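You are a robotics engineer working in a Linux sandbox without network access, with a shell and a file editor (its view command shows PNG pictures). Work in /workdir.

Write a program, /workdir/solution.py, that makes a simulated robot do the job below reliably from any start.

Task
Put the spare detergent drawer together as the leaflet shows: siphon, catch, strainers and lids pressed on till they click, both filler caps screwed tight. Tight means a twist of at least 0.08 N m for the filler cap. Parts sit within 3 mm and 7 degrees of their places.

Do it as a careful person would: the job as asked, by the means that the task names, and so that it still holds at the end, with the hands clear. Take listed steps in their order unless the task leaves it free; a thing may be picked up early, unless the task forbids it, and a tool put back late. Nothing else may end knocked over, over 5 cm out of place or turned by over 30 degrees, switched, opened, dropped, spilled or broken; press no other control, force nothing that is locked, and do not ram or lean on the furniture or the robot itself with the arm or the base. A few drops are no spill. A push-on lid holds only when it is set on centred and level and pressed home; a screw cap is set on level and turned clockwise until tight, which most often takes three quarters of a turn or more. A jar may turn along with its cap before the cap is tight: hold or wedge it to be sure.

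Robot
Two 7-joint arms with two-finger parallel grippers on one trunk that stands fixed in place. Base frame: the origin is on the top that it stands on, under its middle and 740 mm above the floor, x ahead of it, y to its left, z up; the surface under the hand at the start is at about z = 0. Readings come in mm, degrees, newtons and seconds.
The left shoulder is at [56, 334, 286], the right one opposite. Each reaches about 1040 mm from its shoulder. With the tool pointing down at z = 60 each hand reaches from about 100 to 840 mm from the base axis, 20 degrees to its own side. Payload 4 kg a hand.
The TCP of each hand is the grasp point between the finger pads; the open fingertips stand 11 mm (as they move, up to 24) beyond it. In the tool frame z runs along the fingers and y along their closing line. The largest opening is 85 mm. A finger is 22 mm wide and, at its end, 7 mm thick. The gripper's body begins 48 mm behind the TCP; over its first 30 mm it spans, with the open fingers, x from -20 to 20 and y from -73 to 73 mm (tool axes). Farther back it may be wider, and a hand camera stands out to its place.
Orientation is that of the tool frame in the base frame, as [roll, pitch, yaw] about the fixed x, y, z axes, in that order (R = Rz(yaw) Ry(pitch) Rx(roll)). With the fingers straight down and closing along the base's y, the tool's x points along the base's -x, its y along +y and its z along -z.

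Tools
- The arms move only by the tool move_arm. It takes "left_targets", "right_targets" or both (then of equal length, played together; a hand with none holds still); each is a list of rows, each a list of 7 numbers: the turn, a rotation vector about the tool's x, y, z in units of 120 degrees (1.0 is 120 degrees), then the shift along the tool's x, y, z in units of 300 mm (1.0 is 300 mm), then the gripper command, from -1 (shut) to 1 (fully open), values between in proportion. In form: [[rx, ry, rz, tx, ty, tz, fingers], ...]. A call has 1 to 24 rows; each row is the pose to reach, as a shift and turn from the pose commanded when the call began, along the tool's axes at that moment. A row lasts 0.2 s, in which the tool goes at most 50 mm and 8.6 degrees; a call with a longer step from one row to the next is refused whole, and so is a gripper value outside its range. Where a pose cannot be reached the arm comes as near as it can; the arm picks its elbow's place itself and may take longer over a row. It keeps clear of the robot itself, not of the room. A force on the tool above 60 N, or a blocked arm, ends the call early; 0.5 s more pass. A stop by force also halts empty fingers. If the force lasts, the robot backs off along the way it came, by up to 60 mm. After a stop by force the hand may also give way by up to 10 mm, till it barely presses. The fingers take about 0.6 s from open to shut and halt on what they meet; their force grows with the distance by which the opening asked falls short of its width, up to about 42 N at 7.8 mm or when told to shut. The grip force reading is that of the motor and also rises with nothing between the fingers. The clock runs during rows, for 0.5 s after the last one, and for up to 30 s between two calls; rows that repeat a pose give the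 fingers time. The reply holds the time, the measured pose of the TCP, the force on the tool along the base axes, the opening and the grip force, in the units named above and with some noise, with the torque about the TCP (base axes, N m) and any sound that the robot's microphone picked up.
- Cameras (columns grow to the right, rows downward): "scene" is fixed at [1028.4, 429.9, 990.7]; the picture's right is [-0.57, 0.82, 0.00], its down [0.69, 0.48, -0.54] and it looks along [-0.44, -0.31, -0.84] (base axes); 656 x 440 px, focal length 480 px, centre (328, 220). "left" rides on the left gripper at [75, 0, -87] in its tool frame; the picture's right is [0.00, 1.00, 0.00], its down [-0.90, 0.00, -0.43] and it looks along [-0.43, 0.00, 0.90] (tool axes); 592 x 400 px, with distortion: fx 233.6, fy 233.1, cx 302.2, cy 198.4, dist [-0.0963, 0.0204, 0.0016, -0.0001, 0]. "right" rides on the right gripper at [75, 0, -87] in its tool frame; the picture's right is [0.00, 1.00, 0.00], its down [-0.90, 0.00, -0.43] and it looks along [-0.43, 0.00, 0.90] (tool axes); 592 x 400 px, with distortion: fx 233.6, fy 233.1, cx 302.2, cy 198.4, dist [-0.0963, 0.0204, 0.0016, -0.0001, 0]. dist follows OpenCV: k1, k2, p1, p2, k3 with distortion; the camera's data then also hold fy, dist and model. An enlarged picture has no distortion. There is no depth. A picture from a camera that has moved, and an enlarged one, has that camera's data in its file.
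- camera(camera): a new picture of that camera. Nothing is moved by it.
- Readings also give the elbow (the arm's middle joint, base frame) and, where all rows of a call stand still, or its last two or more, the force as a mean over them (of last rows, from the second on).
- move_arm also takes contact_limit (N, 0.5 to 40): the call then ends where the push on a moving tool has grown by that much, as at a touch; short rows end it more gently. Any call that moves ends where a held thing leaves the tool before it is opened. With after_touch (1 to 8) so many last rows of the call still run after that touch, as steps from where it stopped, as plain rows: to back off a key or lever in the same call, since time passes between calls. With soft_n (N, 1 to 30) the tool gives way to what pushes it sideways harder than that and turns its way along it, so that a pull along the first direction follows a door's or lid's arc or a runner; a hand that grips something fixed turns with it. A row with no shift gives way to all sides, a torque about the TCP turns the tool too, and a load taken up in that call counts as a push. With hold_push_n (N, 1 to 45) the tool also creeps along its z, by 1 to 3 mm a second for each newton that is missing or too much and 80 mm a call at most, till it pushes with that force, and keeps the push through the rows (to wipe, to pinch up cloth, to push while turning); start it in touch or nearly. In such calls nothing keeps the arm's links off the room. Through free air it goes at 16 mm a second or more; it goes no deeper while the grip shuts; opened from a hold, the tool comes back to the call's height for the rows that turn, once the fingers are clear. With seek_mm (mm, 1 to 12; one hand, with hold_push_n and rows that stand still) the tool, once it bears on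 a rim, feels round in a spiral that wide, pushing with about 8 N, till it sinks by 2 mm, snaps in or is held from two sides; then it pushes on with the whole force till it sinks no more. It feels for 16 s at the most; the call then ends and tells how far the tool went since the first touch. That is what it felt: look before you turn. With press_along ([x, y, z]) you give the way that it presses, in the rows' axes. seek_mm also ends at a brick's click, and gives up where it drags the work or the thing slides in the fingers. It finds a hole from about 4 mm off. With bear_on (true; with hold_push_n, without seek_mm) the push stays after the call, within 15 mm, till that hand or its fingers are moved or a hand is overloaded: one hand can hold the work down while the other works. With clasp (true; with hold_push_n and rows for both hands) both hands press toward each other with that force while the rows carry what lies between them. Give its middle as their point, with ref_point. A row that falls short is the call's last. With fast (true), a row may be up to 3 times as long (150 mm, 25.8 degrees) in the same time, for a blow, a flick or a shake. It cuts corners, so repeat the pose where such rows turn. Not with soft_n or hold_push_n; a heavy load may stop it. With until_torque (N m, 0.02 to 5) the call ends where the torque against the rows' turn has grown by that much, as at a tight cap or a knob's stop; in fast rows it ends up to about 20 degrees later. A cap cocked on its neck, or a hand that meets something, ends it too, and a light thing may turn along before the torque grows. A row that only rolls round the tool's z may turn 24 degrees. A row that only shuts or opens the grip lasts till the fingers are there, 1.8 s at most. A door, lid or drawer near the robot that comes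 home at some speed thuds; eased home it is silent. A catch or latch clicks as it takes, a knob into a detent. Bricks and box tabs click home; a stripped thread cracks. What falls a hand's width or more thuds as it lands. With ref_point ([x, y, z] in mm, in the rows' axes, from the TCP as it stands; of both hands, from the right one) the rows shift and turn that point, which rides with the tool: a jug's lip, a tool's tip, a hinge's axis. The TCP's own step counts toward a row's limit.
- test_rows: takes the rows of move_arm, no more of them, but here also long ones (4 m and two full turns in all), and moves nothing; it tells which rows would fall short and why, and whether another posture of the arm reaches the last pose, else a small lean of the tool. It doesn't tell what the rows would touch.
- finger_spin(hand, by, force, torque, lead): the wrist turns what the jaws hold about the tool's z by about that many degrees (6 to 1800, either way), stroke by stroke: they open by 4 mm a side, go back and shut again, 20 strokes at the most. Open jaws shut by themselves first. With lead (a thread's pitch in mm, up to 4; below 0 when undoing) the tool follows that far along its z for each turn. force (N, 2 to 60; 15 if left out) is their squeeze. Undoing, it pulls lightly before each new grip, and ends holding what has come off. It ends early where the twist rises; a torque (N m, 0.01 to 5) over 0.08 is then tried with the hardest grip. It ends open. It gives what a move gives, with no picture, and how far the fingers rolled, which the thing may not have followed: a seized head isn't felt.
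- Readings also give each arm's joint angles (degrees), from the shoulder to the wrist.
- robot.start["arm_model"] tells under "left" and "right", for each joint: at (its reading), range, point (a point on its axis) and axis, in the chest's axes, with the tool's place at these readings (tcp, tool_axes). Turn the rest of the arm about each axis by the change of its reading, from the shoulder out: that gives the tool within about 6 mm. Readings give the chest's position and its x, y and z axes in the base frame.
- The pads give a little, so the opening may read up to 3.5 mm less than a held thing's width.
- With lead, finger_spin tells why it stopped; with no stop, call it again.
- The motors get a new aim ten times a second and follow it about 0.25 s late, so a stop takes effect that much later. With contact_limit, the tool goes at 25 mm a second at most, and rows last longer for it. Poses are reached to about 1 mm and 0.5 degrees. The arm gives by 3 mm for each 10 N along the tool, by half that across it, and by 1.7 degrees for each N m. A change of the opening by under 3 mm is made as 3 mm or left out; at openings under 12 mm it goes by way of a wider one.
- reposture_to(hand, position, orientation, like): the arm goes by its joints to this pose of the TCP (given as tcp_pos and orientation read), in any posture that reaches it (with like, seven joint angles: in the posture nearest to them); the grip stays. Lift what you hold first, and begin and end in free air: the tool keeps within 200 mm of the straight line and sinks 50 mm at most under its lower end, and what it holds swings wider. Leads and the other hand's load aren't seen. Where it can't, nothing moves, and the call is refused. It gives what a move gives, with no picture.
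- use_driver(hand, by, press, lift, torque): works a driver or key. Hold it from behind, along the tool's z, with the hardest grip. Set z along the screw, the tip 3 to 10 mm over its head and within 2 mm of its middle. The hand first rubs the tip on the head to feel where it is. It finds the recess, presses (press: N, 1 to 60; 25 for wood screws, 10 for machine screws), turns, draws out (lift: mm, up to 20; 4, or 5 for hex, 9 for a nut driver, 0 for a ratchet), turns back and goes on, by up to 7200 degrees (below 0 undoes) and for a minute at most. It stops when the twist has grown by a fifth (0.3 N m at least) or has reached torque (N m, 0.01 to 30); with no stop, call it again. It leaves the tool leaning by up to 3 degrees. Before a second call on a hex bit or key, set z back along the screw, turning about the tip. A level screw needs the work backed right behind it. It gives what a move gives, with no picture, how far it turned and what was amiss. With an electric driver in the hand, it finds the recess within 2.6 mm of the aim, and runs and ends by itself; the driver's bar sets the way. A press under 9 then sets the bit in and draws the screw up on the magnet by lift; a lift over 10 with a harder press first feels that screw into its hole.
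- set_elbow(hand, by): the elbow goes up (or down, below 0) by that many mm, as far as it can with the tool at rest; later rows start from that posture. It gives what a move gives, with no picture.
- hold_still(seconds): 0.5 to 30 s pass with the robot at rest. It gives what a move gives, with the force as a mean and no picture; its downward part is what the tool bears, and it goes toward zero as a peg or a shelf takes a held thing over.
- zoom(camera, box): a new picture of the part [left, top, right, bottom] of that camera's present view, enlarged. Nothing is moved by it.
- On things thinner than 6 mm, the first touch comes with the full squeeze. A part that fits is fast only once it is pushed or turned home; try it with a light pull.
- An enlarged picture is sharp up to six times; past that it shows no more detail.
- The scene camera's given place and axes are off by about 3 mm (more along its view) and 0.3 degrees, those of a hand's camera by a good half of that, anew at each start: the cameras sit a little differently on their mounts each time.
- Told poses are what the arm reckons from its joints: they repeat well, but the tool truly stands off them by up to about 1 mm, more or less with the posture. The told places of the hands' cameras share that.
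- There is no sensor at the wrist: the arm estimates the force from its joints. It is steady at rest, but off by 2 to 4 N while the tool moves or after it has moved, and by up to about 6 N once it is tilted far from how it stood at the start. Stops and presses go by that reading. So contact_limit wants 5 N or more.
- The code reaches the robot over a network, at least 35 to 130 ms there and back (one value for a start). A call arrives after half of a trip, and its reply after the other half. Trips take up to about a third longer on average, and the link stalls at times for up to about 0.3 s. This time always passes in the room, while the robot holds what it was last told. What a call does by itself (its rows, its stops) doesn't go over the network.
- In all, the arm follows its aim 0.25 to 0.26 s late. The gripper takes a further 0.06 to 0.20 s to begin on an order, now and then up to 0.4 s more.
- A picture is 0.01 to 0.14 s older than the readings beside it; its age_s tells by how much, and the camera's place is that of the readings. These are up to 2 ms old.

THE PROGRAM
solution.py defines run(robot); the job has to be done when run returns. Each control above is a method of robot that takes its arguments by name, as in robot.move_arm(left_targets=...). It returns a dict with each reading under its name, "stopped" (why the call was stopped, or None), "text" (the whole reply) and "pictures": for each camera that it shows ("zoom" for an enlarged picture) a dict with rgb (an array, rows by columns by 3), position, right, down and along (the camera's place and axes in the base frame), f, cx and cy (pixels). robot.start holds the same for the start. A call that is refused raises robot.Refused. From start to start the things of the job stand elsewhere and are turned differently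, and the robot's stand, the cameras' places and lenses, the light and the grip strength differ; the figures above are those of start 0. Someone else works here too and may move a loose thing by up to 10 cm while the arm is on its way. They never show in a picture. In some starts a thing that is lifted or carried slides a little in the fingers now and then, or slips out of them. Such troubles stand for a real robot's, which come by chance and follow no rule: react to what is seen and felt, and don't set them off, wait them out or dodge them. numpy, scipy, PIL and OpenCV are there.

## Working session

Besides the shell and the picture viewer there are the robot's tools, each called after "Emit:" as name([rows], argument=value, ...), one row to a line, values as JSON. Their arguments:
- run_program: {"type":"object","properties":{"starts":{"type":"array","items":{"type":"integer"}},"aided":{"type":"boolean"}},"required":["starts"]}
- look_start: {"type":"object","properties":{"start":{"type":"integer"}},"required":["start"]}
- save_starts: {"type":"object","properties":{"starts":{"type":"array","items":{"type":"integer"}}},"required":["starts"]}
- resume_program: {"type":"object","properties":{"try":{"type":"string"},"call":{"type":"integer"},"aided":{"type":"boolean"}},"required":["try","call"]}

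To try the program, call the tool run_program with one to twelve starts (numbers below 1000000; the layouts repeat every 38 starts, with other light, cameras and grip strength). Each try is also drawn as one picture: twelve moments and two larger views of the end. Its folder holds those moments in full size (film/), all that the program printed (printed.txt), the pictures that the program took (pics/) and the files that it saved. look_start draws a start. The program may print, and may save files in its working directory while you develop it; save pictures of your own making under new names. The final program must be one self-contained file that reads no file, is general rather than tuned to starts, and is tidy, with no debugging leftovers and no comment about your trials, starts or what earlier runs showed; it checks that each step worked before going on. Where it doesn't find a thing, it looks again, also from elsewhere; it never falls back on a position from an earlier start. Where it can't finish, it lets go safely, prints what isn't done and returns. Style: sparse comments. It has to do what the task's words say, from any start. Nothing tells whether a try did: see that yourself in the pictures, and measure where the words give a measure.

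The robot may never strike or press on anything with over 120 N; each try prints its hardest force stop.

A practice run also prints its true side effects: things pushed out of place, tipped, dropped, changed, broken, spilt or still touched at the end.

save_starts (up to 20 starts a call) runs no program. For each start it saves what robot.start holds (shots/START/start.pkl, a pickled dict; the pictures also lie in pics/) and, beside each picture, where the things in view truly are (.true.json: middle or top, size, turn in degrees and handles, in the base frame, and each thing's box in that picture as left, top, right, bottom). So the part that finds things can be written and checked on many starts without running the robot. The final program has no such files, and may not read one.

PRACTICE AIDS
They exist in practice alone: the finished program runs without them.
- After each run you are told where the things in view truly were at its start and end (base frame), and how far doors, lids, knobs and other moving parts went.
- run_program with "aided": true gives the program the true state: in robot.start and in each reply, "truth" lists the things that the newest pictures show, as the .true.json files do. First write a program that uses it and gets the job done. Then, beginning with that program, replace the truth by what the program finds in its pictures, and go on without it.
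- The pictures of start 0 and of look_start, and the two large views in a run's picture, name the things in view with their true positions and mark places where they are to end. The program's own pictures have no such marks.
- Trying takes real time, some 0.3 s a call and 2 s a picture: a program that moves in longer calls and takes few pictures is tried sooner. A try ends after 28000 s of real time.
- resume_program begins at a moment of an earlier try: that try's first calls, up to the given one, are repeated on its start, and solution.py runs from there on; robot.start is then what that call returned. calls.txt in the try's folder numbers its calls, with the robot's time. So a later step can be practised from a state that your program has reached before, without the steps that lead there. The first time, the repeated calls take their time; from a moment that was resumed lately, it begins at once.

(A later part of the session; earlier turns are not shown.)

View /workdir/runs/012_start22/film.png

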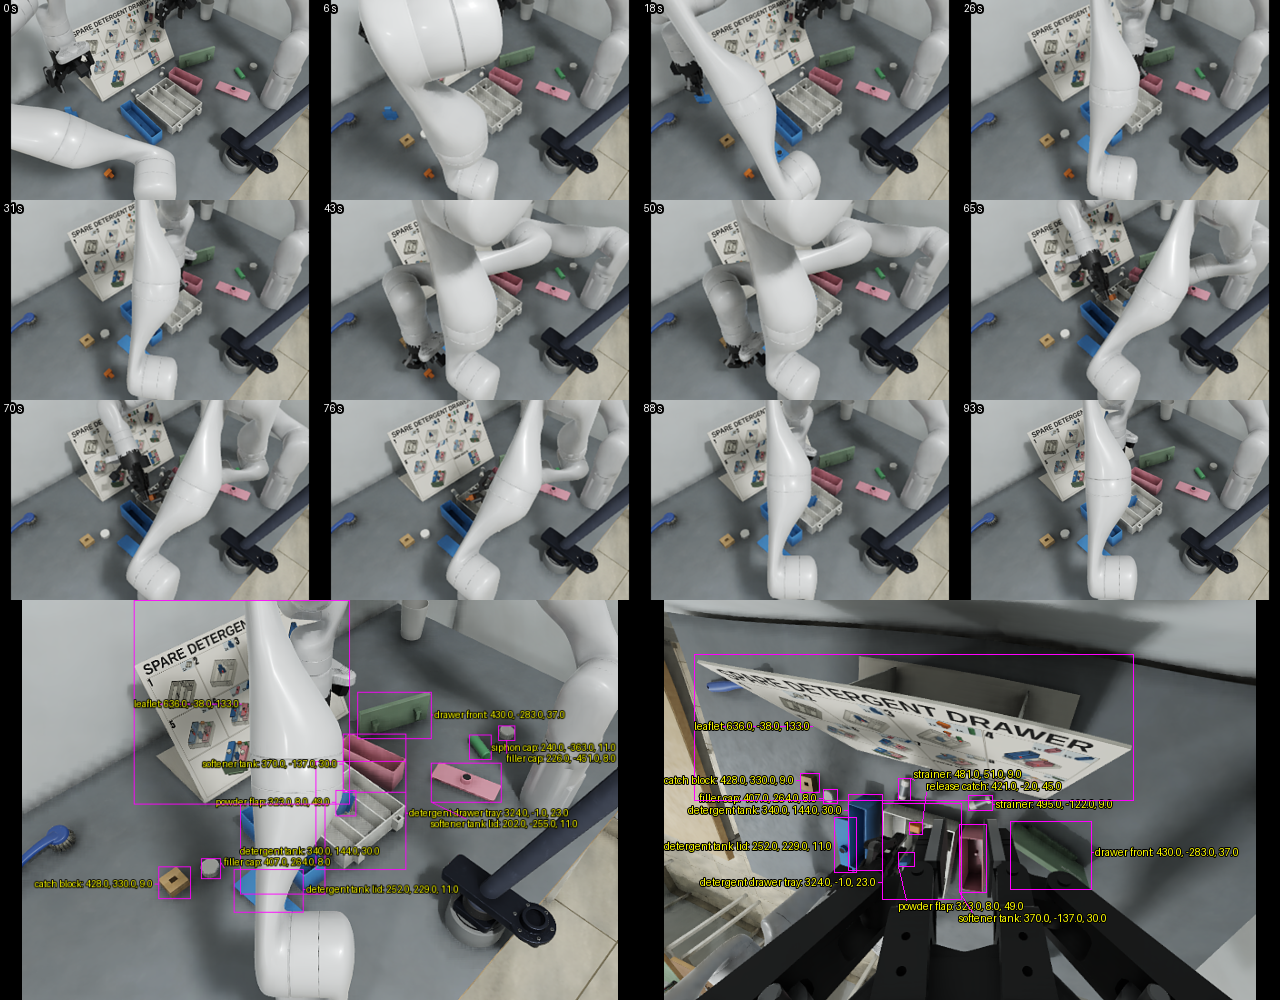

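```bash
cd /workdir && cat > dev/spy.py <<'E'
import time,pickle,os,traceback,sys,base64
np.set_printoptions(precision=1,suppress=True,linewidth=200)
_LOG=open('log.txt','w'); _N=[0]; _T=[0.]; _TRUTH={}; _CALLS=[0]; _VERB=[0]
def log(*a): print(f'{_T[0]:6.1f}',*a,file=_LOG,flush=True)
def _draw(view,items,others=()):
    im=(255*(np.clip(view.rgb,0,255)/255)**.7).astype(np.uint8)[:,:,::-1].copy()
    for shape,T in items:
        at,al,out,ln,rim=shape.edges_from(apply(inverse(T),view.eye)); at=apply(T,at)
        if not len(at): continue
        s=view.sees(at,others); px=view.project(at[s])[0]
        for (u,v),r in zip(px,rim[s]): cv2.circle(im,(int(u*16),int(v*16)),12,(0,0,255) if r else (0,255,255),-1,cv2.LINE_AA,4)
    return im
_fit=fit
def fit(shape,start,views,prior,tint=None,others=(),*a,**k):
    F=_fit(shape,start,views,prior,tint,others,*a,**k)
    fr=sys._getframe(1); th=fr.f_locals.get('thing'); up=fr.f_back if fr.f_code.co_name=='measure' else fr
    while up.f_code.co_name.startswith('<'): up=up.f_back
    who=up.f_code.co_name
    if who in _QUIET: return F
    _N[0]+=1; d=apply(F.T,shape.middle)-apply(start,shape.middle)
    log(f'   fit{_N[0]} {who} {th.name[:14] if th else ""} s={F.score:.2f} n={F.seen:.0f} d={d} r={Rotation.from_matrix(F.T[:3,:3]@start[:3,:3].T).as_rotvec(degrees=True)}'.replace('  ',' ').replace('[ ','['))
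    cv2.imwrite(f'fit{_N[0]:03d}.jpg',np.hstack([_draw(v,[(shape,F.T)],others)[:399] for v in views[:2]]))
    return F
_QUIET=('identify',)
_KEYS={'stopped','text','time','chest position','chest axes','pictures','truth'}
class Spy:
    def __init__(self,robot): self._r=robot; self.start=robot.start; self.Refused=robot.Refused
    def __getattr__(self,name):
        f=getattr(self._r,name)
        def g(**k):
            try: r=f(**k)
            except self.Refused as e: log('  REFUSED',name,str(e)[:200]); raise
            _CALLS[0]+=1; _T[0]=r.get('time',_T[0])
            extra={a:b for a,b in r.items() if a not in _KEYS and not a.startswith(('left','right','stopped'))}
            if name not in('zoom','camera') and (r['stopped'] or extra): log(f'  #{_CALLS[0]}',name,str(r['stopped'] or '')[:110].replace('the force on the tool changed by as much as was asked','TOUCH').split('; the comm')[0],extra or '')
            for t in r.get('truth',[]): _TRUTH.setdefault(t['name'],{})[0]=t
            return r
        return g
_init=Job.__init__
def _ji(self,robot): _init(self,Spy(robot))
Job.__init__=_ji
def report(self,hand,part,what,reply):
    log(f'  #{_CALLS[0]}',what,'off',(inverse(part.home)@part.T)[:3,3],'F',hand.force,'M',reply[hand.name+'_moment'],'open',hand.opening)
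Job.report=report
def _all(job): return [job.leaflet]+job.things+list(job.hands)
def dump(job):
    A=_all(job)
    def enc(v):
        return ('@',A.index(v)) if isinstance(v,(Thing,Hand)) else ('B',v.poses,v.half,np.array(v.margin)) if isinstance(v,Boxes) else [enc(x) for x in v] if isinstance(v,list) else v
    skip=('kind','shape','robot','arm','lens','hands','things','parts','room','fixtures','scene')
    st=[{k:enc(v) for k,v in vars(o).items() if k not in skip} for o in A+[job.room,job]]
    s={k:v for k,v in job.robot.start.items() if k not in('pictures','truth')}
    s['pictures']={c:{k:(v.shape if k=='rgb' else v) for k,v in p.items()} for c,p in job.robot.start['pictures'].items()}
    pickle.dump((st,s,_CALLS[0]),open(f'state{_CALLS[0]:04d}.pkl','wb'))
def restore(robot,blob):
    st,s,_CALLS[0]=pickle.loads(base64.b64decode(blob))
    for p in s['pictures'].values(): p['rgb']=np.zeros(p['rgb'],np.uint8)
    robot.start=s; job=Job(robot); A=_all(job)
    def dec(v):
        if isinstance(v,tuple) and len(v) and isinstance(v[0],str): return A[v[1]] if v[0]=='@' else Boxes(*v[1:]) if v[0]=='B' else v
        return [dec(x) for x in v] if isinstance(v,list) else v
    for o,d in zip(A+[job.room,job],st): vars(o).update({k:dec(v) for k,v in d.items()})
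    return job
def _wrap(name,save):
    f=getattr(Job,name)
    def g(self,*a,**k):
        if save: dump(self)
        log(f'#{_CALLS[0]}',name,*[x.name for x in a if hasattr(x,'name')],*[f'cost {x.cost:.0f} {x.take.hand.name}' for x in a if isinstance(x,Leg)]); return f(self,*a,**k)
    setattr(Job,name,g)
for _n in('take','hand_over','set_down','insert','make_way','shift_tray','press','screw','search','recover','survey','inspect'):
    if hasattr(Job,_n): _wrap(_n,_n not in('make_way',))
_ti=Trouble.__init__
def _tr(self,*a): log('  TROUBLE',*a); Exception.__init__(self,*a)
Trouble.__init__=_tr
E
cat > dev/build.py <<'E'
import glob,sys,base64
src=''.join(open(f).read() for f in sorted(glob.glob('/workdir/src/*.py')))
for f in sys.argv[1:]:
    src+='\n'+(f'STATE={base64.b64encode(open(f,"rb").read())!r}\n' if f.endswith('.pkl') else open(f).read())
open('/workdir/solution.py','w').write(src); compile(src,'s','exec')
E
python3 - <<'E'
s=open('/workdir/src/h_job.py').read()
s=s.replace("""        self.report(hand, part, 'down', reply)
        if part.joint == 'click':
            for force in (20, 45):
                reply = hand.feel(hand.aim, stay=7, hold_push_n=force, press_along=(-hand.T[2, :3]).tolist())
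                self.report(hand, part, f'press {force}', reply)
""","""        self.report(hand, part, 'down', reply)
        down = (-hand.T[2, :3]).tolist()
        if (inverse(part.home) @ part.T)[2, 3] > 4:
            reply = hand.feel(hand.aim, stay=7, hold_push_n=10, seek_mm=4, press_along=down)
            self.report(hand, part, 'seek', reply)
            log(reply['text'])
            self.report(hand, part, 'rest', hand.feel(hand.aim, stay=2))
        if part.joint == 'click':
            for force in (20, 32, 45):
                reply = hand.feel(hand.aim, stay=7, hold_push_n=force, press_along=down)
                self.report(hand, part, f'press {force}', reply)
                if 'heard' in reply:
                    break
            self.report(hand, part, 'rest', hand.feel(hand.aim, stay=2))
""")
s=s.replace("""            self.report(hand, part, 'spin', reply)
""","""            self.report(hand, part, 'spin', reply)
            log(reply['text'])
""")
s=s.replace("""        self.rise(hand, 130)
""","""        self.report(hand, part, 'open', hand.feel(hand.aim, stay=2))
        hand.feel(shifted(hand.aim, 20 * Z))
        self.rise(hand, 130)
""")
open('/workdir/src/h_job.py','w').write(s)
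s=open('/workdir/dev/e3.py').read()
s=s.replace("print(traceback.format_exc()[-600:])","log(traceback.format_exc()[-900:])")
open('/workdir/dev/e3.py','w').write(s)
E
python3 dev/build.py dev/truth.py dev/spy.py dev/e3.py
```

```text
(no output)
```

Emit:
run_program(starts=[22], aided=true)

```text
start 22: the program ran to its end; ended at 97 s after 71 calls; force stops 0; side effects: none; picture: runs/013_start22/film.png
truly, at the start (base frame, mm): detergent drawer tray middle [325.0, 0.0, 23.0], turned -90.0 degrees; powder flap middle [567.0, 311.0, 32.0], turned -133.0 degrees; drawer front middle [430.0, -283.0, 37.0], turned 69.0 degrees; detergent tank middle [340.0, 144.0, 30.0], turned -93.0 degrees; softener tank middle [370.0, -137.0, 30.0], turned 100.0 degrees; siphon cap middle [240.0, -363.0, 11.0], turned 154.0 degrees; release catch middle [266.0, 350.0, 9.0], turned 96.0 degrees; strainer middle [481.0, 51.0, 9.0], turned 169.0 degrees; detergent tank lid middle [252.0, 229.0, 11.0], turned 92.0 degrees; filler cap middle [407.0, 264.0, 8.0], turned 31.0 degrees; strainer middle [495.0, -122.0, 9.0], turned -53.0 degrees; softener tank lid middle [202.0, -255.0, 11.0], turned -75.0 degrees; filler cap middle [226.0, -451.0, 8.0], turned -166.0 degrees; catch block middle [428.0, 330.0, 9.0], turned -90.0 degrees; leaflet middle [636.0, -38.0, 133.0], turned -91.0 degrees; dish brush middle [648.0, 530.0, 20.0], turned -82.0 degrees
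truly, at the end (base frame, mm): detergent drawer tray middle [328.0, 2.0, 23.0], turned -90.0 degrees; powder flap middle [326.0, 2.0, 36.0], turned -90.0 degrees; drawer front middle [430.0, -283.0, 37.0], turned 69.0 degrees; detergent tank middle [340.0, 144.0, 30.0], turned -93.0 degrees; softener tank middle [370.0, -137.0, 30.0], turned 100.0 degrees; siphon cap middle [240.0, -363.0, 11.0], turned 154.0 degrees; release catch middle [425.0, 1.0, 45.0], turned 91.0 degrees; strainer middle [481.0, 51.0, 9.0], turned 169.0 degrees; detergent tank lid middle [252.0, 229.0, 11.0], turned 92.0 degrees; filler cap middle [407.0, 264.0, 8.0], turned 31.0 degrees; strainer middle [495.0, -122.0, 9.0], turned -53.0 degrees; softener tank lid middle [202.0, -255.0, 11.0], turned -75.0 degrees; filler cap middle [226.0, -451.0, 8.0], turned -166.0 degrees; leaflet middle [636.0, -38.0, 133.0], turned -91.0 degrees; catch block middle [428.0, 330.0, 9.0], turned -90.0 degrees
7.454532195
```

```bash
cd /workdir && cat runs/013_start22/log.txt | cut -c1-900
```

```text
   0.0   fit1 calibrate s=0.85 n=168 d=[-0.1 0.  0.1] r=[-0.1 -0.  0.1]
   0.0 [82.  78.7 76.3] [0.  0.  0.1]
   0.0   fit2 calibrate s=0.89 n=168 d=[0.4 -0.5 -1.3] r=[-0. 0. -0.]
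   0.0 [113.6 111.1 111.1] [ 0.5  0.1 -1.3]
   0.0 #6 take powder flap cost 3 left
  11.1   fit3 take powder flap s=0.76 n=223 d=[-1.5 -1.8 0.1] r=[0.1 -0.1 0.1]
  17.6   fit4 check_load powder flap s=0.75 n=187 d=[1.1 0.7 -0.1] r=[0.8 -0.4 -0.1]
  17.6   fit5 check_load powder flap s=0.75 n=187 d=[1.2 0.8 -0.4] r=[0.7 -0.3 -0.2]
  17.6 #16 insert powder flap
  17.6 #16 make_way right
  25.4   fit6 check_load powder flap s=0.69 n=187 d=[0.  0.7 -0.5] r=[-0.9 -0. -0.1]
  25.4   fit7 check_load powder flap s=0.70 n=191 d=[-0.  1.5 -1.7] r=[-1.9 -0.1 -0.1]
  25.4   fit8 check_tray tray s=0.72 n=1365 d=[-1.7 -0.6 -0.3] r=[-0. 0. 0.]
  27.0   fit9 check_load powder flap s=0.72 n=188 d=[-0.  0.2 -0.4] r=[-0.2 0.  0. ]
  27.0   fit10 check_load powder flap s=0.72 n=192 d=[-0.1 0.8 -1.2] r=[-0.9 -0.  0. ]
  27.0   fit11 check_tray tray s=0.69 n=1213 d=[0.  0. -0.3] r=[0. 0. 0.]
  29.9   #27 move_arm stopped in row 1 (left hand): TOUCH 
  29.9   #27 down off [ 0.5  0.3 41. ] F [ 0.  -0.4 -0.3] M [0.23, 0.04, 0.09] open 12.0
  41.6   #28 move_arm stopped in row 8 (left hand): it sank and bears again, or is held from two sides {'the left tool went since the first touch': [1.8, 4.9, -40.9]}
  41.6   #28 seek off [-5.1  1.5  0.2] F [-0.7  0.2  0.9] M [0.04, 0.01, 0.08] open 12.0
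  41.6 time: 41.6
left_tcp_pos: [323.1, 2.4, 72.1]
left_orientation: [179.5, 0.4, -89.9]
left_force: [-0.7, 0.2, 0.9]
left_mean force: [-0.45, -0.14, 6.27]
left_moment: [0.04, 0.01, 0.08]
left_opening: 12.0
left_finger_force: 40.8
left_joint angles: [51.2, 34.2, 0.3, 109.3, -0.4, 37.2, 39.4]
left_elbow: [212.0, 149.0, 634.1]
right_tcp_pos: [568.5, -209.1, 356.2]
right_orientation: [165.3, 4.2, 151.2]
right_force: [1.3, 0.1, 0.9]
right_mean force: [1.28, 0.15, 0.92]
right_moment: [-0.19, 0.04, 0.0]
right_opening: 85.3
right_finger_force: 0.1
right_joint angles: [-7.4, 21.6, -23.3, 74.4, 0.3, 72.5, 138.2]
right_elbow: [211.1, -356.0, 678.1]
left joints allow a turn about the tool's z of: [200.0, -270.0]
the left tool went since the first touch: [1.8, 4.9, -40.9]
chest position: [0.2, -0.0, 285.9]
chest axes: [[1.0, 0.0, 0.0], [0.0, 1.0, 0.0], [0.0, 0.0, 1.0]]
stopped in row 8 (left hand): it sank and bears again, or is held from two sides; the commanded pose is now the measured one
  42.8   #29 rest off [-5.   1.8  0.2] F [-0.6  0.1  0.3] M [0.07, -0.02, 0.08] open 12.0
  45.1   #31 open off [-5.   1.8  0.2] F [-0.4  0.   0.1] M [0.06, 0.0, 0.08] open 19.5
  46.9   fit12 check_tray tray s=0.70 n=1418 d=[0.6 3.4 -0.4] r=[-0. 0. -0.]
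  46.9   fit13 insert powder flap s=0.63 n=210 d=[-1.7 0. -1.1] r=[0.1 -0.4 0.3]
  46.9 #36 take release catch cost 11 left
  56.5   fit14 take release catch s=0.93 n=101 d=[-1.2 -1.2 -0.2] r=[0. -0.1 0.3]
  63.2   fit15 check_load release catch s=0.78 n=99 d=[0.7 -0. -0.9] r=[-0.1 -0.5 0.3]
  63.2   fit16 check_load release catch s=0.78 n=110 d=[0.8 -0.3 -0.7] r=[-3.2 -0.8 0.6]
  63.2 #46 insert release catch
  71.6   fit17 check_load release catch s=0.77 n=99 d=[0.5 -0.1 -0.1] r=[0. -0.3 -0.1]
  71.6   fit18 check_load release catch s=0.71 n=95 d=[6.1 -0.3 -2. ] r=[0.6 4.1 2. ]
  71.6   fit19 check_tray tray s=0.67 n=823 d=[0.6 -0.2 -0.1] r=[0. 0. -0.]
  73.3   fit20 check_load release catch s=0.74 n=99 d=[-0.4 -0.  0.1] r=[0.1 0.1 -0.1]
  73.3   fit21 check_load release catch s=0.73 n=101 d=[0.1 -0. -0.9] r=[0.1 7.6 -0.1]
  73.3   fit22 check_tray tray s=0.62 n=841 d=[0.1 -0.1 -0.1] r=[0.1 0. -0. ]
  76.1   #57 move_arm stopped in row 1 (left hand): TOUCH 
  76.1   #57 down off [-0.2  0.1 16. ] F [ 0.3 -0.3  0.6] M [0.03, -0.08, 0.27] open 26.0
  80.4   #58 move_arm stopped in row 8 (left hand): it sank and bears again, or is held from two sides {'the left tool went since the first touch': [1.8, -0.1, -14.8]}
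  80.4   #58 seek off [0.1 2.7 1.6] F [0.1 0.4 2.1] M [-0.01, 0.1, 0.09] open 26.0
  80.4 time: 80.4
left_tcp_pos: [405.8, 2.1, 68.5]
left_orientation: [179.7, 45.3, -179.6]
left_force: [0.1, 0.4, 2.1]
left_mean force: [-0.84, -0.08, 7.4]
left_moment: [-0.01, 0.1, 0.09]
left_opening: 26.0
left_finger_force: 40.7
left_joint angles: [68.7, 43.1, -0.5, 124.5, 97.5, 42.7, 17.7]
left_elbow: [169.0, 63.9, 593.1]
right_tcp_pos: [568.5, -209.1, 356.1]
right_orientation: [165.3, 4.2, 151.2]
right_force: [1.2, 0.1, 1.1]
right_mean force: [1.22, 0.12, 1.09]
right_moment: [-0.19, 0.04, 0.0]
right_opening: 85.3
right_finger_force: 0.1
right_joint angles: [-7.5, 21.6, -23.4, 74.4, 0.3, 72.5, 138.2]
right_elbow: [211.1, -356.0, 678.1]
left joints allow a turn about the tool's z of: [160.0, -190.0]
the left tool went since the first touch: [1.8, -0.1, -14.8]
chest position: [0.2, -0.0, 285.9]
chest axes: [[1.0, 0.0, 0.0], [0.0, 1.0, 0.0], [0.0, 0.0, 1.0]]
stopped in row 8 (left hand): it sank and bears again, or is held from two sides; the commanded pose is now the measured one
  81.7   #59 rest off [0.  2.9 1.6] F [0.3 0.4 1.5] M [-0.01, 0.1, 0.08] open 26.0
  83.9   #60 press 20 off [0.5 3.3 1.4] F [-4.1  3.3 19.8] M [0.15, 0.02, 0.14] open 26.0
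  86.2   #61 press 32 off [0.8 3.5 1.1] F [-7.5  5.  31.5] M [0.18, -0.08, 0.15] open 26.0
  88.4   #62 move_arm  {'heard': 'snap'}
  88.4   #62 press 45 off [ 1.   4.7 -0.6] F [-9.3  6.2 44.6] M [0.23, -0.51, 0.19] open 26.0
  89.6   #63 rest off [ 1.2  5.  -0.7] F [-8.6  6.1 44.2] M [0.21, -0.5, 0.13] open 26.0
  92.4   #65 open off [ 1.2  5.  -0.7] F [-0.2  0.   0. ] M [0.05, -0.05, 0.1] open 34.9
  94.4   fit23 check_tray tray s=0.65 n=711 d=[1.6 -1.6 -0.1] r=[0.  0. -0.2]
  94.4   fit24 insert release catch s=0.82 n=50 d=[-2.6 1. -0.3] r=[0. -0.6 -0. ]
  94.4 #70 take siphon cap cost 15 left
  94.4 #70 make_way right
  94.4   REFUSED reposture_to it found no way there; nothing moved
  94.4   TROUBLE reposture_to was refused: it found no way there; nothing moved
  94.4 ^^^
  File "solution.py", line 1281, in take
    self.travel(hand, shifted(planned @ grasp, take.rise[i] * Z), take.q[i], planned @ grasp)
    ~~~~~~~~~~~^^^^^^^^^^^^^^^^^^^^^^^^^^^^^^^^^^^^^^^^^^^^^^^^^^^^^^^^^^^^^^^^^^^^^^^^^^^^^^
  File "solution.py", line 1204, in travel
    hand.swing(posture)
    ~~~~~~~~~~^^^^^^^^^
  File "solution.py", line 838, in swing
    self.expect(self.call('reposture_to', tools[-1], hand=self.name, position=places[-1].tolist(),
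                ~~~~~~~~~^^^^^^^^^^^^^^^^^^^^^^^^^^^^^^^^^^^^^^^^^^^^^^^^^^^^^^^^^^^^^^^^^^^^^^^^^
                          orientation=angles.tolist(), like=goal.tolist()), tools[-1])
                          ^^^^^^^^^^^^^^^^^^^^^^^^^^^^^^^^^^^^^^^^^^^^^^^^
  File "solution.py", line 793, in call
    raise Trouble(f'{tool} was refused: {refusal}')
<run_path>.Trouble: reposture_to was refused: it found no way there; nothing moved
```

```bash
cd /workdir && export OPENBLAS_NUM_THREADS=1 && cat > dev/off.py <<'E'
# offline restore of a saved state: job=state('runs/013_start22/state0070.pkl')
exec(open('/workdir/dev/lib.py').read())
import base64
os.makedirs('/tmp/w',exist_ok=True); os.chdir('/tmp/w'); exec(open('/workdir/dev/spy.py').read()); os.chdir('/workdir')
def dump(job): pass
def log(*a): print(*a)
class FakeRobot:
    class Refused(Exception): pass
def state(path): return restore(FakeRobot(),base64.b64encode(open(path,'rb').read()))
E
cat > /tmp/t.py <<'E'
exec(open('/workdir/dev/off.py').read())
job=state('runs/013_start22/state0070.pkl')
L,R=job.hands
def fake(self,tool,aim=None,**k):
    print(self.name,tool,'from',self.q,self.T[:3,3],'\n to',np.array(k['like']),np.array(k['position']),np.array(k['orientation']))
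    g=np.array(k['like'])
    for s in np.linspace(0,1,6):
        q=self.q+s*(g-self.q); print(self.arm.forward(q)[2][0,:3,3], self.body(q).gap(job.room.other_arm(self,0),200.), self.body(q).gap(job.room.fixtures,200.))
    sys.exit()
Hand.call=fake
print(L.q,L.T[:3,3]); print(R.arm.limits.T)
job.bring(job.parts[2])
E
python3 /tmp/t.py
```

```text
[ 66.5  29.6  -2.9 122.3  80.7  43.7  40.9] [405.6   0.8 155.3]
[[-175. -126. -175.    2. -175. -117. -175.]
 [ 175.  126.  175.  145.  175.  117.  175.]]
#70 take siphon cap cost 15 left
#70 make_way right
left reposture_to from [ 66.5  29.6  -2.9 122.3  80.7  43.7  40.9] [405.6   0.8 155.3] 
 to [ 79.5  61.1  -0.   40.8  12.8  69.6 -57.1] [ 254.1 -369.9  125.8] [180. -15. -26.]
[407.2   2.2 156.1] [200.] [15.4]
[420.5 -69.  158.6] [160.1] [15.4]
[ 410.7 -140.3  151.8] [91.9] [15.4]
[ 378.8 -215.   139.7] [33.7] [15.4]
[ 326.  -293.1  128.7] [-12.7] [15.4]
[ 254.1 -369.9  125.8] [-45.8] [15.4]
```

```bash
cd /workdir && export OPENBLAS_NUM_THREADS=1 && cat > /tmp/t.py <<'E'
exec(open('/workdir/dev/off.py').read())
job=state('runs/013_start22/state0070.pkl')
L,R=job.hands
def mw(self,hand,avoid):
    room=self.room
    r=room.refuges(hand,avoid); print(len(r), r[:5])
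    random = np.random.default_rng(0)
    q = hand.q + random.normal(size=(900, 7)) * (45, 0, 0, 0, 0, 0, 0)
    q += random.uniform(size=(900, 7)) * (np.array([0, 0, 0, 25, 0, 70, 0]) - q) * (0, 1, 1, 1, 1, 1, 0)
    body=hand.body(q)
    print((hand.arm.room(q) > 10).mean(), np.percentile(room.gap(hand, q, room.tall()),[10,50,90,100]), np.percentile(lowest(body),[10,50,90]), np.percentile(body.gap(avoid,200.),[10,50,90,100]))
    for x in r[:5]: print(room.route(hand,x))
    sys.exit()
Job.make_way=mw
job.bring(job.parts[2])
E
python3 /tmp/t.py
```

```text
#70 take siphon cap cost 15 left
0 []
1.0 [-195.5   15.4   15.4   15.4] [363.1 369.1 371.1] [-38.3 -11.7   7.1  47. ]
```

```bash
cd /workdir && export OPENBLAS_NUM_THREADS=1 && cat > dev/e4.py <<'E'
def run(robot):
    job=restore(robot,STATE); L,R=job.hands
    np.set_printoptions(precision=2)
    def err(T): return np.r_[L.T[:3,3]-T[:3,3],Rotation.from_matrix(L.T[:3,:3]@T[:3,:3].T).as_rotvec(degrees=True)]
    L.feel(L.aim); T0=L.T.copy(); L.aim=T0
    for k in range(3): L.feel(T0); log('noop',err(T0))
    for d in (0.3,-0.3,1,-1,3,-3):
        T=shifted(T0,d*X); L.feel(T); log('x',d,err(T))
    for k in range(3):
        T=shifted(T0,-5*Z); L.feel(T,step=1,contact_limit=6); log('down',err(T))
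        L.feel(T0); log('up',err(T0))
    for k in range(2):
        T=shifted(T0,20*Z); L.feel(T,stay=3); log('far stay',err(T))
        L.feel(T); log('noop',err(T))
        L.feel(T0); log('back',err(T0))
        L.feel(T0); log('noop',err(T0))
    for k in range(3):
        T=shifted(T0,-5*Z); L.feel(T,step=1,soft_n=2); log('soft down',err(T))
        L.feel(T0); log('up',err(T0))
E
python3 dev/build.py dev/truth.py dev/spy.py runs/013_start22/state0070.pkl dev/e4.py
```

```text
(no output)
```

Emit:
resume_program(try="013_start22", call=70)

```text
start 22: the program ran to its end; ended at 127 s after 30 calls; force stops 0; side effects: none; picture: runs/014_start22/film.png
truly, at the start (base frame, mm): detergent drawer tray middle [325.0, 0.0, 23.0], turned -90.0 degrees; powder flap middle [567.0, 311.0, 32.0], turned -133.0 degrees; drawer front middle [430.0, -283.0, 37.0], turned 69.0 degrees; detergent tank middle [340.0, 144.0, 30.0], turned -93.0 degrees; softener tank middle [370.0, -137.0, 30.0], turned 100.0 degrees; siphon cap middle [240.0, -363.0, 11.0], turned 154.0 degrees; release catch middle [266.0, 350.0, 9.0], turned 96.0 degrees; strainer middle [481.0, 51.0, 9.0], turned 169.0 degrees; detergent tank lid middle [252.0, 229.0, 11.0], turned 92.0 degrees; filler cap middle [407.0, 264.0, 8.0], turned 31.0 degrees; strainer middle [495.0, -122.0, 9.0], turned -53.0 degrees; softener tank lid middle [202.0, -255.0, 11.0], turned -75.0 degrees; filler cap middle [226.0, -451.0, 8.0], turned -166.0 degrees; catch block middle [428.0, 330.0, 9.0], turned -90.0 degrees; leaflet middle [636.0, -38.0, 133.0], turned -91.0 degrees; dish brush middle [648.0, 530.0, 20.0], turned -82.0 degrees
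truly, at the end (base frame, mm): detergent drawer tray middle [328.0, 2.0, 23.0], turned -90.0 degrees; powder flap middle [326.0, 2.0, 36.0], turned -90.0 degrees; drawer front middle [430.0, -283.0, 37.0], turned 69.0 degrees; detergent tank middle [340.0, 144.0, 30.0], turned -93.0 degrees; softener tank middle [370.0, -137.0, 30.0], turned 100.0 degrees; siphon cap middle [240.0, -363.0, 11.0], turned 154.0 degrees; release catch middle [425.0, 1.0, 45.0], turned 91.0 degrees; strainer middle [481.0, 51.0, 9.0], turned 169.0 degrees; detergent tank lid middle [252.0, 229.0, 11.0], turned 92.0 degrees; filler cap middle [407.0, 264.0, 8.0], turned 31.0 degrees; strainer middle [495.0, -122.0, 9.0], turned -53.0 degrees; softener tank lid middle [202.0, -255.0, 11.0], turned -75.0 degrees; filler cap middle [226.0, -451.0, 8.0], turned -166.0 degrees; leaflet middle [636.0, -38.0, 133.0], turned -91.0 degrees; catch block middle [428.0, 330.0, 9.0], turned -90.0 degrees
```

```bash
cd /workdir && cat runs/014_start22/log.txt | cut -c1-200
```

```text
  96.9 noop [0. 0. 0. 0. 0. 0.]
  97.7 noop [0. 0. 0. 0. 0. 0.]
  98.5 noop [0. 0. 0. 0. 0. 0.]
  99.3 x 0.3 [-0.3  0.   0.   0.   0.   0. ]
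 100.2 x -0.3 [0.3 0.  0.  0.  0.  0. ]
 101.0 x 1 [0.3 0.2 0.1 0.  0.  0.1]
 101.8 x -1 [-0.1  0.2 -0.2  0.   0.   0. ]
 102.6 x 3 [ 0.3  0.6 -0.2 -0.   0.1  0.1]
 103.4 x -3 [0.1 0.4 0.1 0.  0.  0. ]
 105.3 down [0.3 0.7 0.1 0.  0.  0. ]
 106.1 up [ 0.1 -0.1  0.6  0.   0.   0.1]
 107.9 down [ 0.2 -0.1 -0.3  0.   0.   0. ]
 108.7 up [0.  0.2 0.2 0.  0.  0.1]
 110.6 down [0.   0.   0.   0.07 0.   0.07]
 111.4 up [ 0.   0.2 -0.5  0.   0.   0. ]
 112.8 far stay [ 0.4 -0.4 -0.6  0.   0.   0. ]
 113.6 noop [ 0.4 -0.4 -0.7  0.   0.   0. ]
 114.5 back [ 0.    0.2  -0.3   0.07  0.    0.07]
 115.3 noop [0.1 0.1 0.  0.  0.  0. ]
 116.7 far stay [-0.2  0.2 -0.5  0.   0.   0. ]
 117.5 noop [-0.2  0.2 -0.7  0.   0.   0. ]
 118.3 back [ 0.4  0.2 -0.2  0.   0.   0. ]
 119.2 noop [0.4 0.2 0.1 0.  0.  0. ]
 121.0 soft down [ 0.4 -0.1 -0.3  0.   0.   0. ]
 121.8 up [ 0.3  0.1 -0.4  0.   0.   0.1]
 123.6 soft down [ 0.4  0.1 -0.4  0.   0.   0. ]
 124.5 up [ 0.   0.3 -0.3  0.   0.   0. ]
 126.3 soft down [ 0.4  0.  -0.4  0.   0.   0. ]
 127.2 up [ 0.2  0.1 -0.3  0.   0.   0.5]
```

```bash
cd /workdir && export OPENBLAS_NUM_THREADS=1 && python3 - <<'E'
s=open('src/b_parts.py').read()
a=s.index("class Thing:")
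s=s[:a]+'''class Thing:
    """A thing in the room. Its pose is kept relative to what bears it: a hand, another thing or the table.

    A part goes entry mm deep into its seat on its parent, and finds the way in from play mm aside.
    """

    def __init__(self, name, kind, parent=None, seat=(0, 0, 0), entry=0.0, play=(0, 0), joint='loose'):
        self.name, self.kind, self.shape = name, kind, kind.shape
        self.parent, self.seat, self.entry, self.play, self.joint = parent, pose(p=seat), entry, play, joint
        self.base = self.local = self.gripped = None
        self.fast = False

    @property
    def T(self):
        return self.local if self.base is None else self.base.T @ self.local

    @property
    def known(self):
        return self.local is not None

    @property
    def middle(self):
        return apply(self.T, self.shape.middle)

    @property
    def home(self):
        return self.parent.T @ self.seat

    @property
    def offset(self):
        """Where the part's foot is, seen from its seat."""
        return (inverse(self.home) @ self.T)[:3, 3]

    def put(self, T, base=None):
        self.base, self.local = base, T if base is None else inverse(base.T) @ T

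    def forget(self):
        self.base = self.local = None
        self.fast = False


def the_things():
    """The leaflet, the tray and the parts in the leaflet's order."""
    tray, strainer, cap = Thing('tray', tray_kind()), tube_kind(18, 48, white, (8, 34)), cap_kind()
    sides = (('detergent', 192, blue, (-56.25, 0, 3)), ('softener', 140, pink, (56.25, -26.25, 3)))
    tanks = [Thing(f'{name} tank', tank_kind(length, tint), tray, seat, 42, (0.7, 0.7))
             for name, length, tint, seat in sides]
    lids = [Thing(f'{name} lid', lid_kind(length, tint), tank, (0, 0, 55), 5, (1.2, 0.5), 'click')
            for (name, length, tint, _), tank in zip(sides, tanks)]
    return Thing('leaflet', leaflet_kind()), tray, [
        Thing('powder flap', flap_kind(), tray, (0, -10, 3), 42, (0.5, 0.6)),
        Thing('release catch', catch_kind(), tray, (0, 89, 45), 16, (0.9, 0.45), 'click'),
        Thing('siphon cap', tube_kind(22, 60, green), tray, (56.25, 72.25, 3), 35, (1.2, 1.2), 'click'),
        *tanks,
        *(Thing(f'strainer of the {tank.name}', strainer, tank, (0, 0, 3), 13.5, (1.1, 1.1), 'click') for tank in tanks),
        *lids,
        *(Thing(f'filler cap of the {lid.name}', cap, lid, (0, 0, 9.6), 12.7, (0.9, 0.9), 'screw') for lid in lids),
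        Thing('drawer front', front_kind(), tray, (0, -117.4, 1), 20.7, (1.0, 0.55))]
'''
open('src/b_parts.py','w').write(s)

s=open('src/e_hand.py').read()
s=s.replace('''    def expect(self''','''    def push(self, force, rows=8, **options):
        """Press straight down with a force; the hand then still presses."""
        return self.call('move_arm', **{f'{self.name}_targets': self.rows(self.aim, stay=rows - 1)},
                         hold_push_n=force, press_along=(-self.T[2, :3]).tolist(), **options)

    def expect(self''')
open('src/e_hand.py','w').write(s)

s=open('src/f_plan.py').read()
s=s.replace('''        random = np.random.default_rng(0)
        raised =''','''        if end_gaps[1] < -3:
            return None
        random = np.random.default_rng(0)
        raised =''')
a=s.index("    def refuges("); b=s.index("# ---------------------------------------------------------------- choosing grasps")
s=s[:a]+'''    def refuges(self, hand, avoid):
        """High postures of a hand that keep well away from some boxes, the nearest first."""
        random = np.random.default_rng(0)
        upright = random.uniform((-170, -20, 0, 20, 0, 50, 0), (170, 20, 0, 100, 0, 100, 0), (1500, 7))
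        q = hand.q + random.uniform(size=upright.shape) ** 0.7 * (upright - hand.q) * (1, 1, 1, 1, 1, 1, 0)
        q = q[hand.arm.room(q) > 10]
        q = q[(self.gap(hand, q, self.tall()) > 14) & (lowest(hand.body(q)) > 200)]
        gap = hand.body(q).gap(avoid, 120.0)
        cost = np.abs(q - hand.q).max(1) - 1.2 * gap
        return q[gap > 25][np.argsort(cost[gap > 25])]


'''+s[b:]
open('src/f_plan.py','w').write(s)

s=open('src/h_job.py').read()
a=s.index("    def check_load("); b=s.index("    def check_tray(")
s=s[:a]+'''    def check_load(self, hand):
        """See how the held part sits in the fingers: as it was taken, unless it has clearly slid."""
        part, axes = hand.load, hand.T[:3, :3]
        views, start = [hand.look(self.around(part, 8))], hand.T @ part.gripped
        found = self.measure(part, views, np.c_[spread((1.2, 0.3, 0.25), (0.5, 1.2, 0.5), axes)], start)
        if found.score < 0.85:
            fall = unit(-Z + axes[:, 1] * axes[2, 1])
            slid = self.measure(part, views, np.c_[spread((1, 0.3, 1), (1, 8, 1), axes), np.r_[4 * fall, 0, 0, 0]], start)
            if slid.score > found.score + 0.1:
                found, part.gripped = slid, inverse(hand.T) @ slid.T
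        if found.score < 0.4:
            raise Trouble(f'the {part.name} does not sit in the fingers as it should')
        part.put(found.T, hand)

'''+s[b:]
s=s.replace('''        part.put(part.T, hand)
        hand.load = part
''','''        part.put(part.T, hand)
        hand.load, part.gripped = part, part.local
''')
a=s.index("    def insert(");b=s.index("    def bring(")
s=s[:a]+'''    def feel_in(self, hand, part, tool):
        """Dip the part at likely spots round its reckoned seat until it gets past the rim."""
        seat, ahead = part.home[:3, :3], hand.T[:3, 0] * (1, 1, 0)
        random = np.random.default_rng(0)
        guesses = random.normal(size=(600, 2)) * 0.7 + random.normal(size=(600, 1)) * 0.8 * (unit(ahead) @ seat)[:2]
        guesses[0], chances = 0, np.ones(len(guesses))
        nearness = np.exp(-(((guesses[:, None] - guesses) / part.play) ** 2).sum(-1) / 2)
        for attempt in range(14):
            spot = seat[:, :2] @ guesses[(nearness @ chances).argmax() if attempt else 0]
            hand.move(shifted(tool(part.entry + 2.5), spot))
            hand.feel(shifted(tool(part.entry - 4), spot), 1.2, contact_limit=6)
            if part.offset[2] < part.entry - 3:
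                return
            chances *= 1 - 0.9 * np.exp(-(((guesses - part.offset[:2]) / part.play) ** 4).sum(-1))
        raise Trouble(f'the {part.name} does not go into its place')

    def insert(self, part, give):
        hand = part.base

        def tool(height):
            return shifted(part.home @ give.turn[0], height * Z) @ inverse(part.local)

        self.travel(hand, tool(give.rise[0]), give.q[0], tool(0))
        low = max(part.entry, part.parent.shape.high[2] - part.seat[2, 3]) + 8
        for height in (give.rise[0], low):
            if height == low:
                hand.move(tool(height))
            self.check_load(hand)
            self.check_tray(hand, part.home[:3, 3] + part.entry * Z)
        self.feel_in(hand, part, tool)
        hand.feel(shifted(hand.aim, -(part.offset[2] + 1) * Z), 4, contact_limit=8)
        if part.joint == 'click':
            for force in (15, 25, 35, 45):
                if 'heard' in hand.push(force):
                    break
            hand.push(1, 5)
        if part.joint == 'screw':
            reply = hand.call('finger_spin', hand=hand.name, by=720, torque=0.15, lead=3)
            log(reply['text'])
            hand.set_fingers(hand.opening)
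        self.let_go(hand, part.parent)
        self.rise(hand, 130)
        self.check_tray(hand, part.home[:3, 3] + part.entry * Z)
        found = self.measure(part, [hand.look(self.around(part, 10))], spread((0.7, 0.7, 2), 1), part.home @ give.turn[0])
        part.put(found.T, part.parent)
        part.fast = True

'''+s[b:]
open('src/h_job.py','w').write(s)

s=open('dev/spy.py').read()
a=s.index("def report(");b=s.index("def _all(")
s=s[:a]+'''_call=Hand.call
def call(self,tool,aim=None,**k):
    r=_call(self,tool,aim,**k)
    opt={a:b for a,b in k.items() if a in('contact_limit','hold_push_n','seek_mm','until_torque','by','torque','soft_n')}
    if opt and (self.load or 'hold_push_n' in opt):
        log(f'  #{_CALLS[0]}',*[f'{a[:4]}={b}' for a,b in opt.items()],'off',self.load.offset if self.load else self.T[:3,3],'F',self.force,'M',r[self.name+'_moment'],'o',self.opening)
    return r
Hand.call=call
'''+s[b:]
s=s.replace("if name not in('zoom','camera') and (r['stopped'] or extra)","if name not in('zoom','camera') and (r['stopped'] and 'by as much as was asked' not in r['stopped'] or extra)")
open('dev/spy.py','w').write(s)
E
python3 dev/build.py dev/truth.py dev/spy.py dev/e3.py
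```

```text
(no output)
```

Emit:
run_program(starts=[22], aided=true)

```text
start 22: the program ran to its end; ended at 223 s after 169 calls; force stops 0; side effects: none; picture: runs/015_start22/film.png
truly, at the start (base frame, mm): detergent drawer tray middle [325.0, 0.0, 23.0], turned -90.0 degrees; powder flap middle [567.0, 311.0, 32.0], turned -133.0 degrees; drawer front middle [430.0, -283.0, 37.0], turned 69.0 degrees; detergent tank middle [340.0, 144.0, 30.0], turned -93.0 degrees; softener tank middle [370.0, -137.0, 30.0], turned 100.0 degrees; siphon cap middle [240.0, -363.0, 11.0], turned 154.0 degrees; release catch middle [266.0, 350.0, 9.0], turned 96.0 degrees; strainer middle [481.0, 51.0, 9.0], turned 169.0 degrees; detergent tank lid middle [252.0, 229.0, 11.0], turned 92.0 degrees; filler cap middle [407.0, 264.0, 8.0], turned 31.0 degrees; strainer middle [495.0, -122.0, 9.0], turned -53.0 degrees; softener tank lid middle [202.0, -255.0, 11.0], turned -75.0 degrees; filler cap middle [226.0, -451.0, 8.0], turned -166.0 degrees; catch block middle [428.0, 330.0, 9.0], turned -90.0 degrees; leaflet middle [636.0, -38.0, 133.0], turned -91.0 degrees; dish brush middle [648.0, 530.0, 20.0], turned -82.0 degrees
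truly, at the end (base frame, mm): detergent drawer tray middle [324.0, 1.0, 23.0], turned -90.0 degrees; powder flap middle [322.0, 0.0, 36.0], turned -90.0 degrees; drawer front middle [430.0, -283.0, 37.0], turned 69.0 degrees; detergent tank middle [333.0, 58.0, 34.0], turned -90.0 degrees; softener tank middle [306.0, -55.0, 34.0], turned 90.0 degrees; siphon cap middle [404.0, -56.0, 36.0], turned 179.0 degrees; release catch middle [421.0, 0.0, 45.0], turned 90.0 degrees; strainer middle [481.0, 51.0, 9.0], turned 169.0 degrees; detergent tank lid middle [252.0, 229.0, 11.0], turned 92.0 degrees; filler cap middle [407.0, 264.0, 8.0], turned 31.0 degrees; strainer middle [495.0, -122.0, 9.0], turned -53.0 degrees; softener tank lid middle [202.0, -255.0, 11.0], turned -75.0 degrees; filler cap middle [226.0, -451.0, 8.0], turned -166.0 degrees; leaflet middle [636.0, -38.0, 133.0], turned -91.0 degrees; catch block middle [428.0, 330.0, 9.0], turned -90.0 degrees
20.695744363
```

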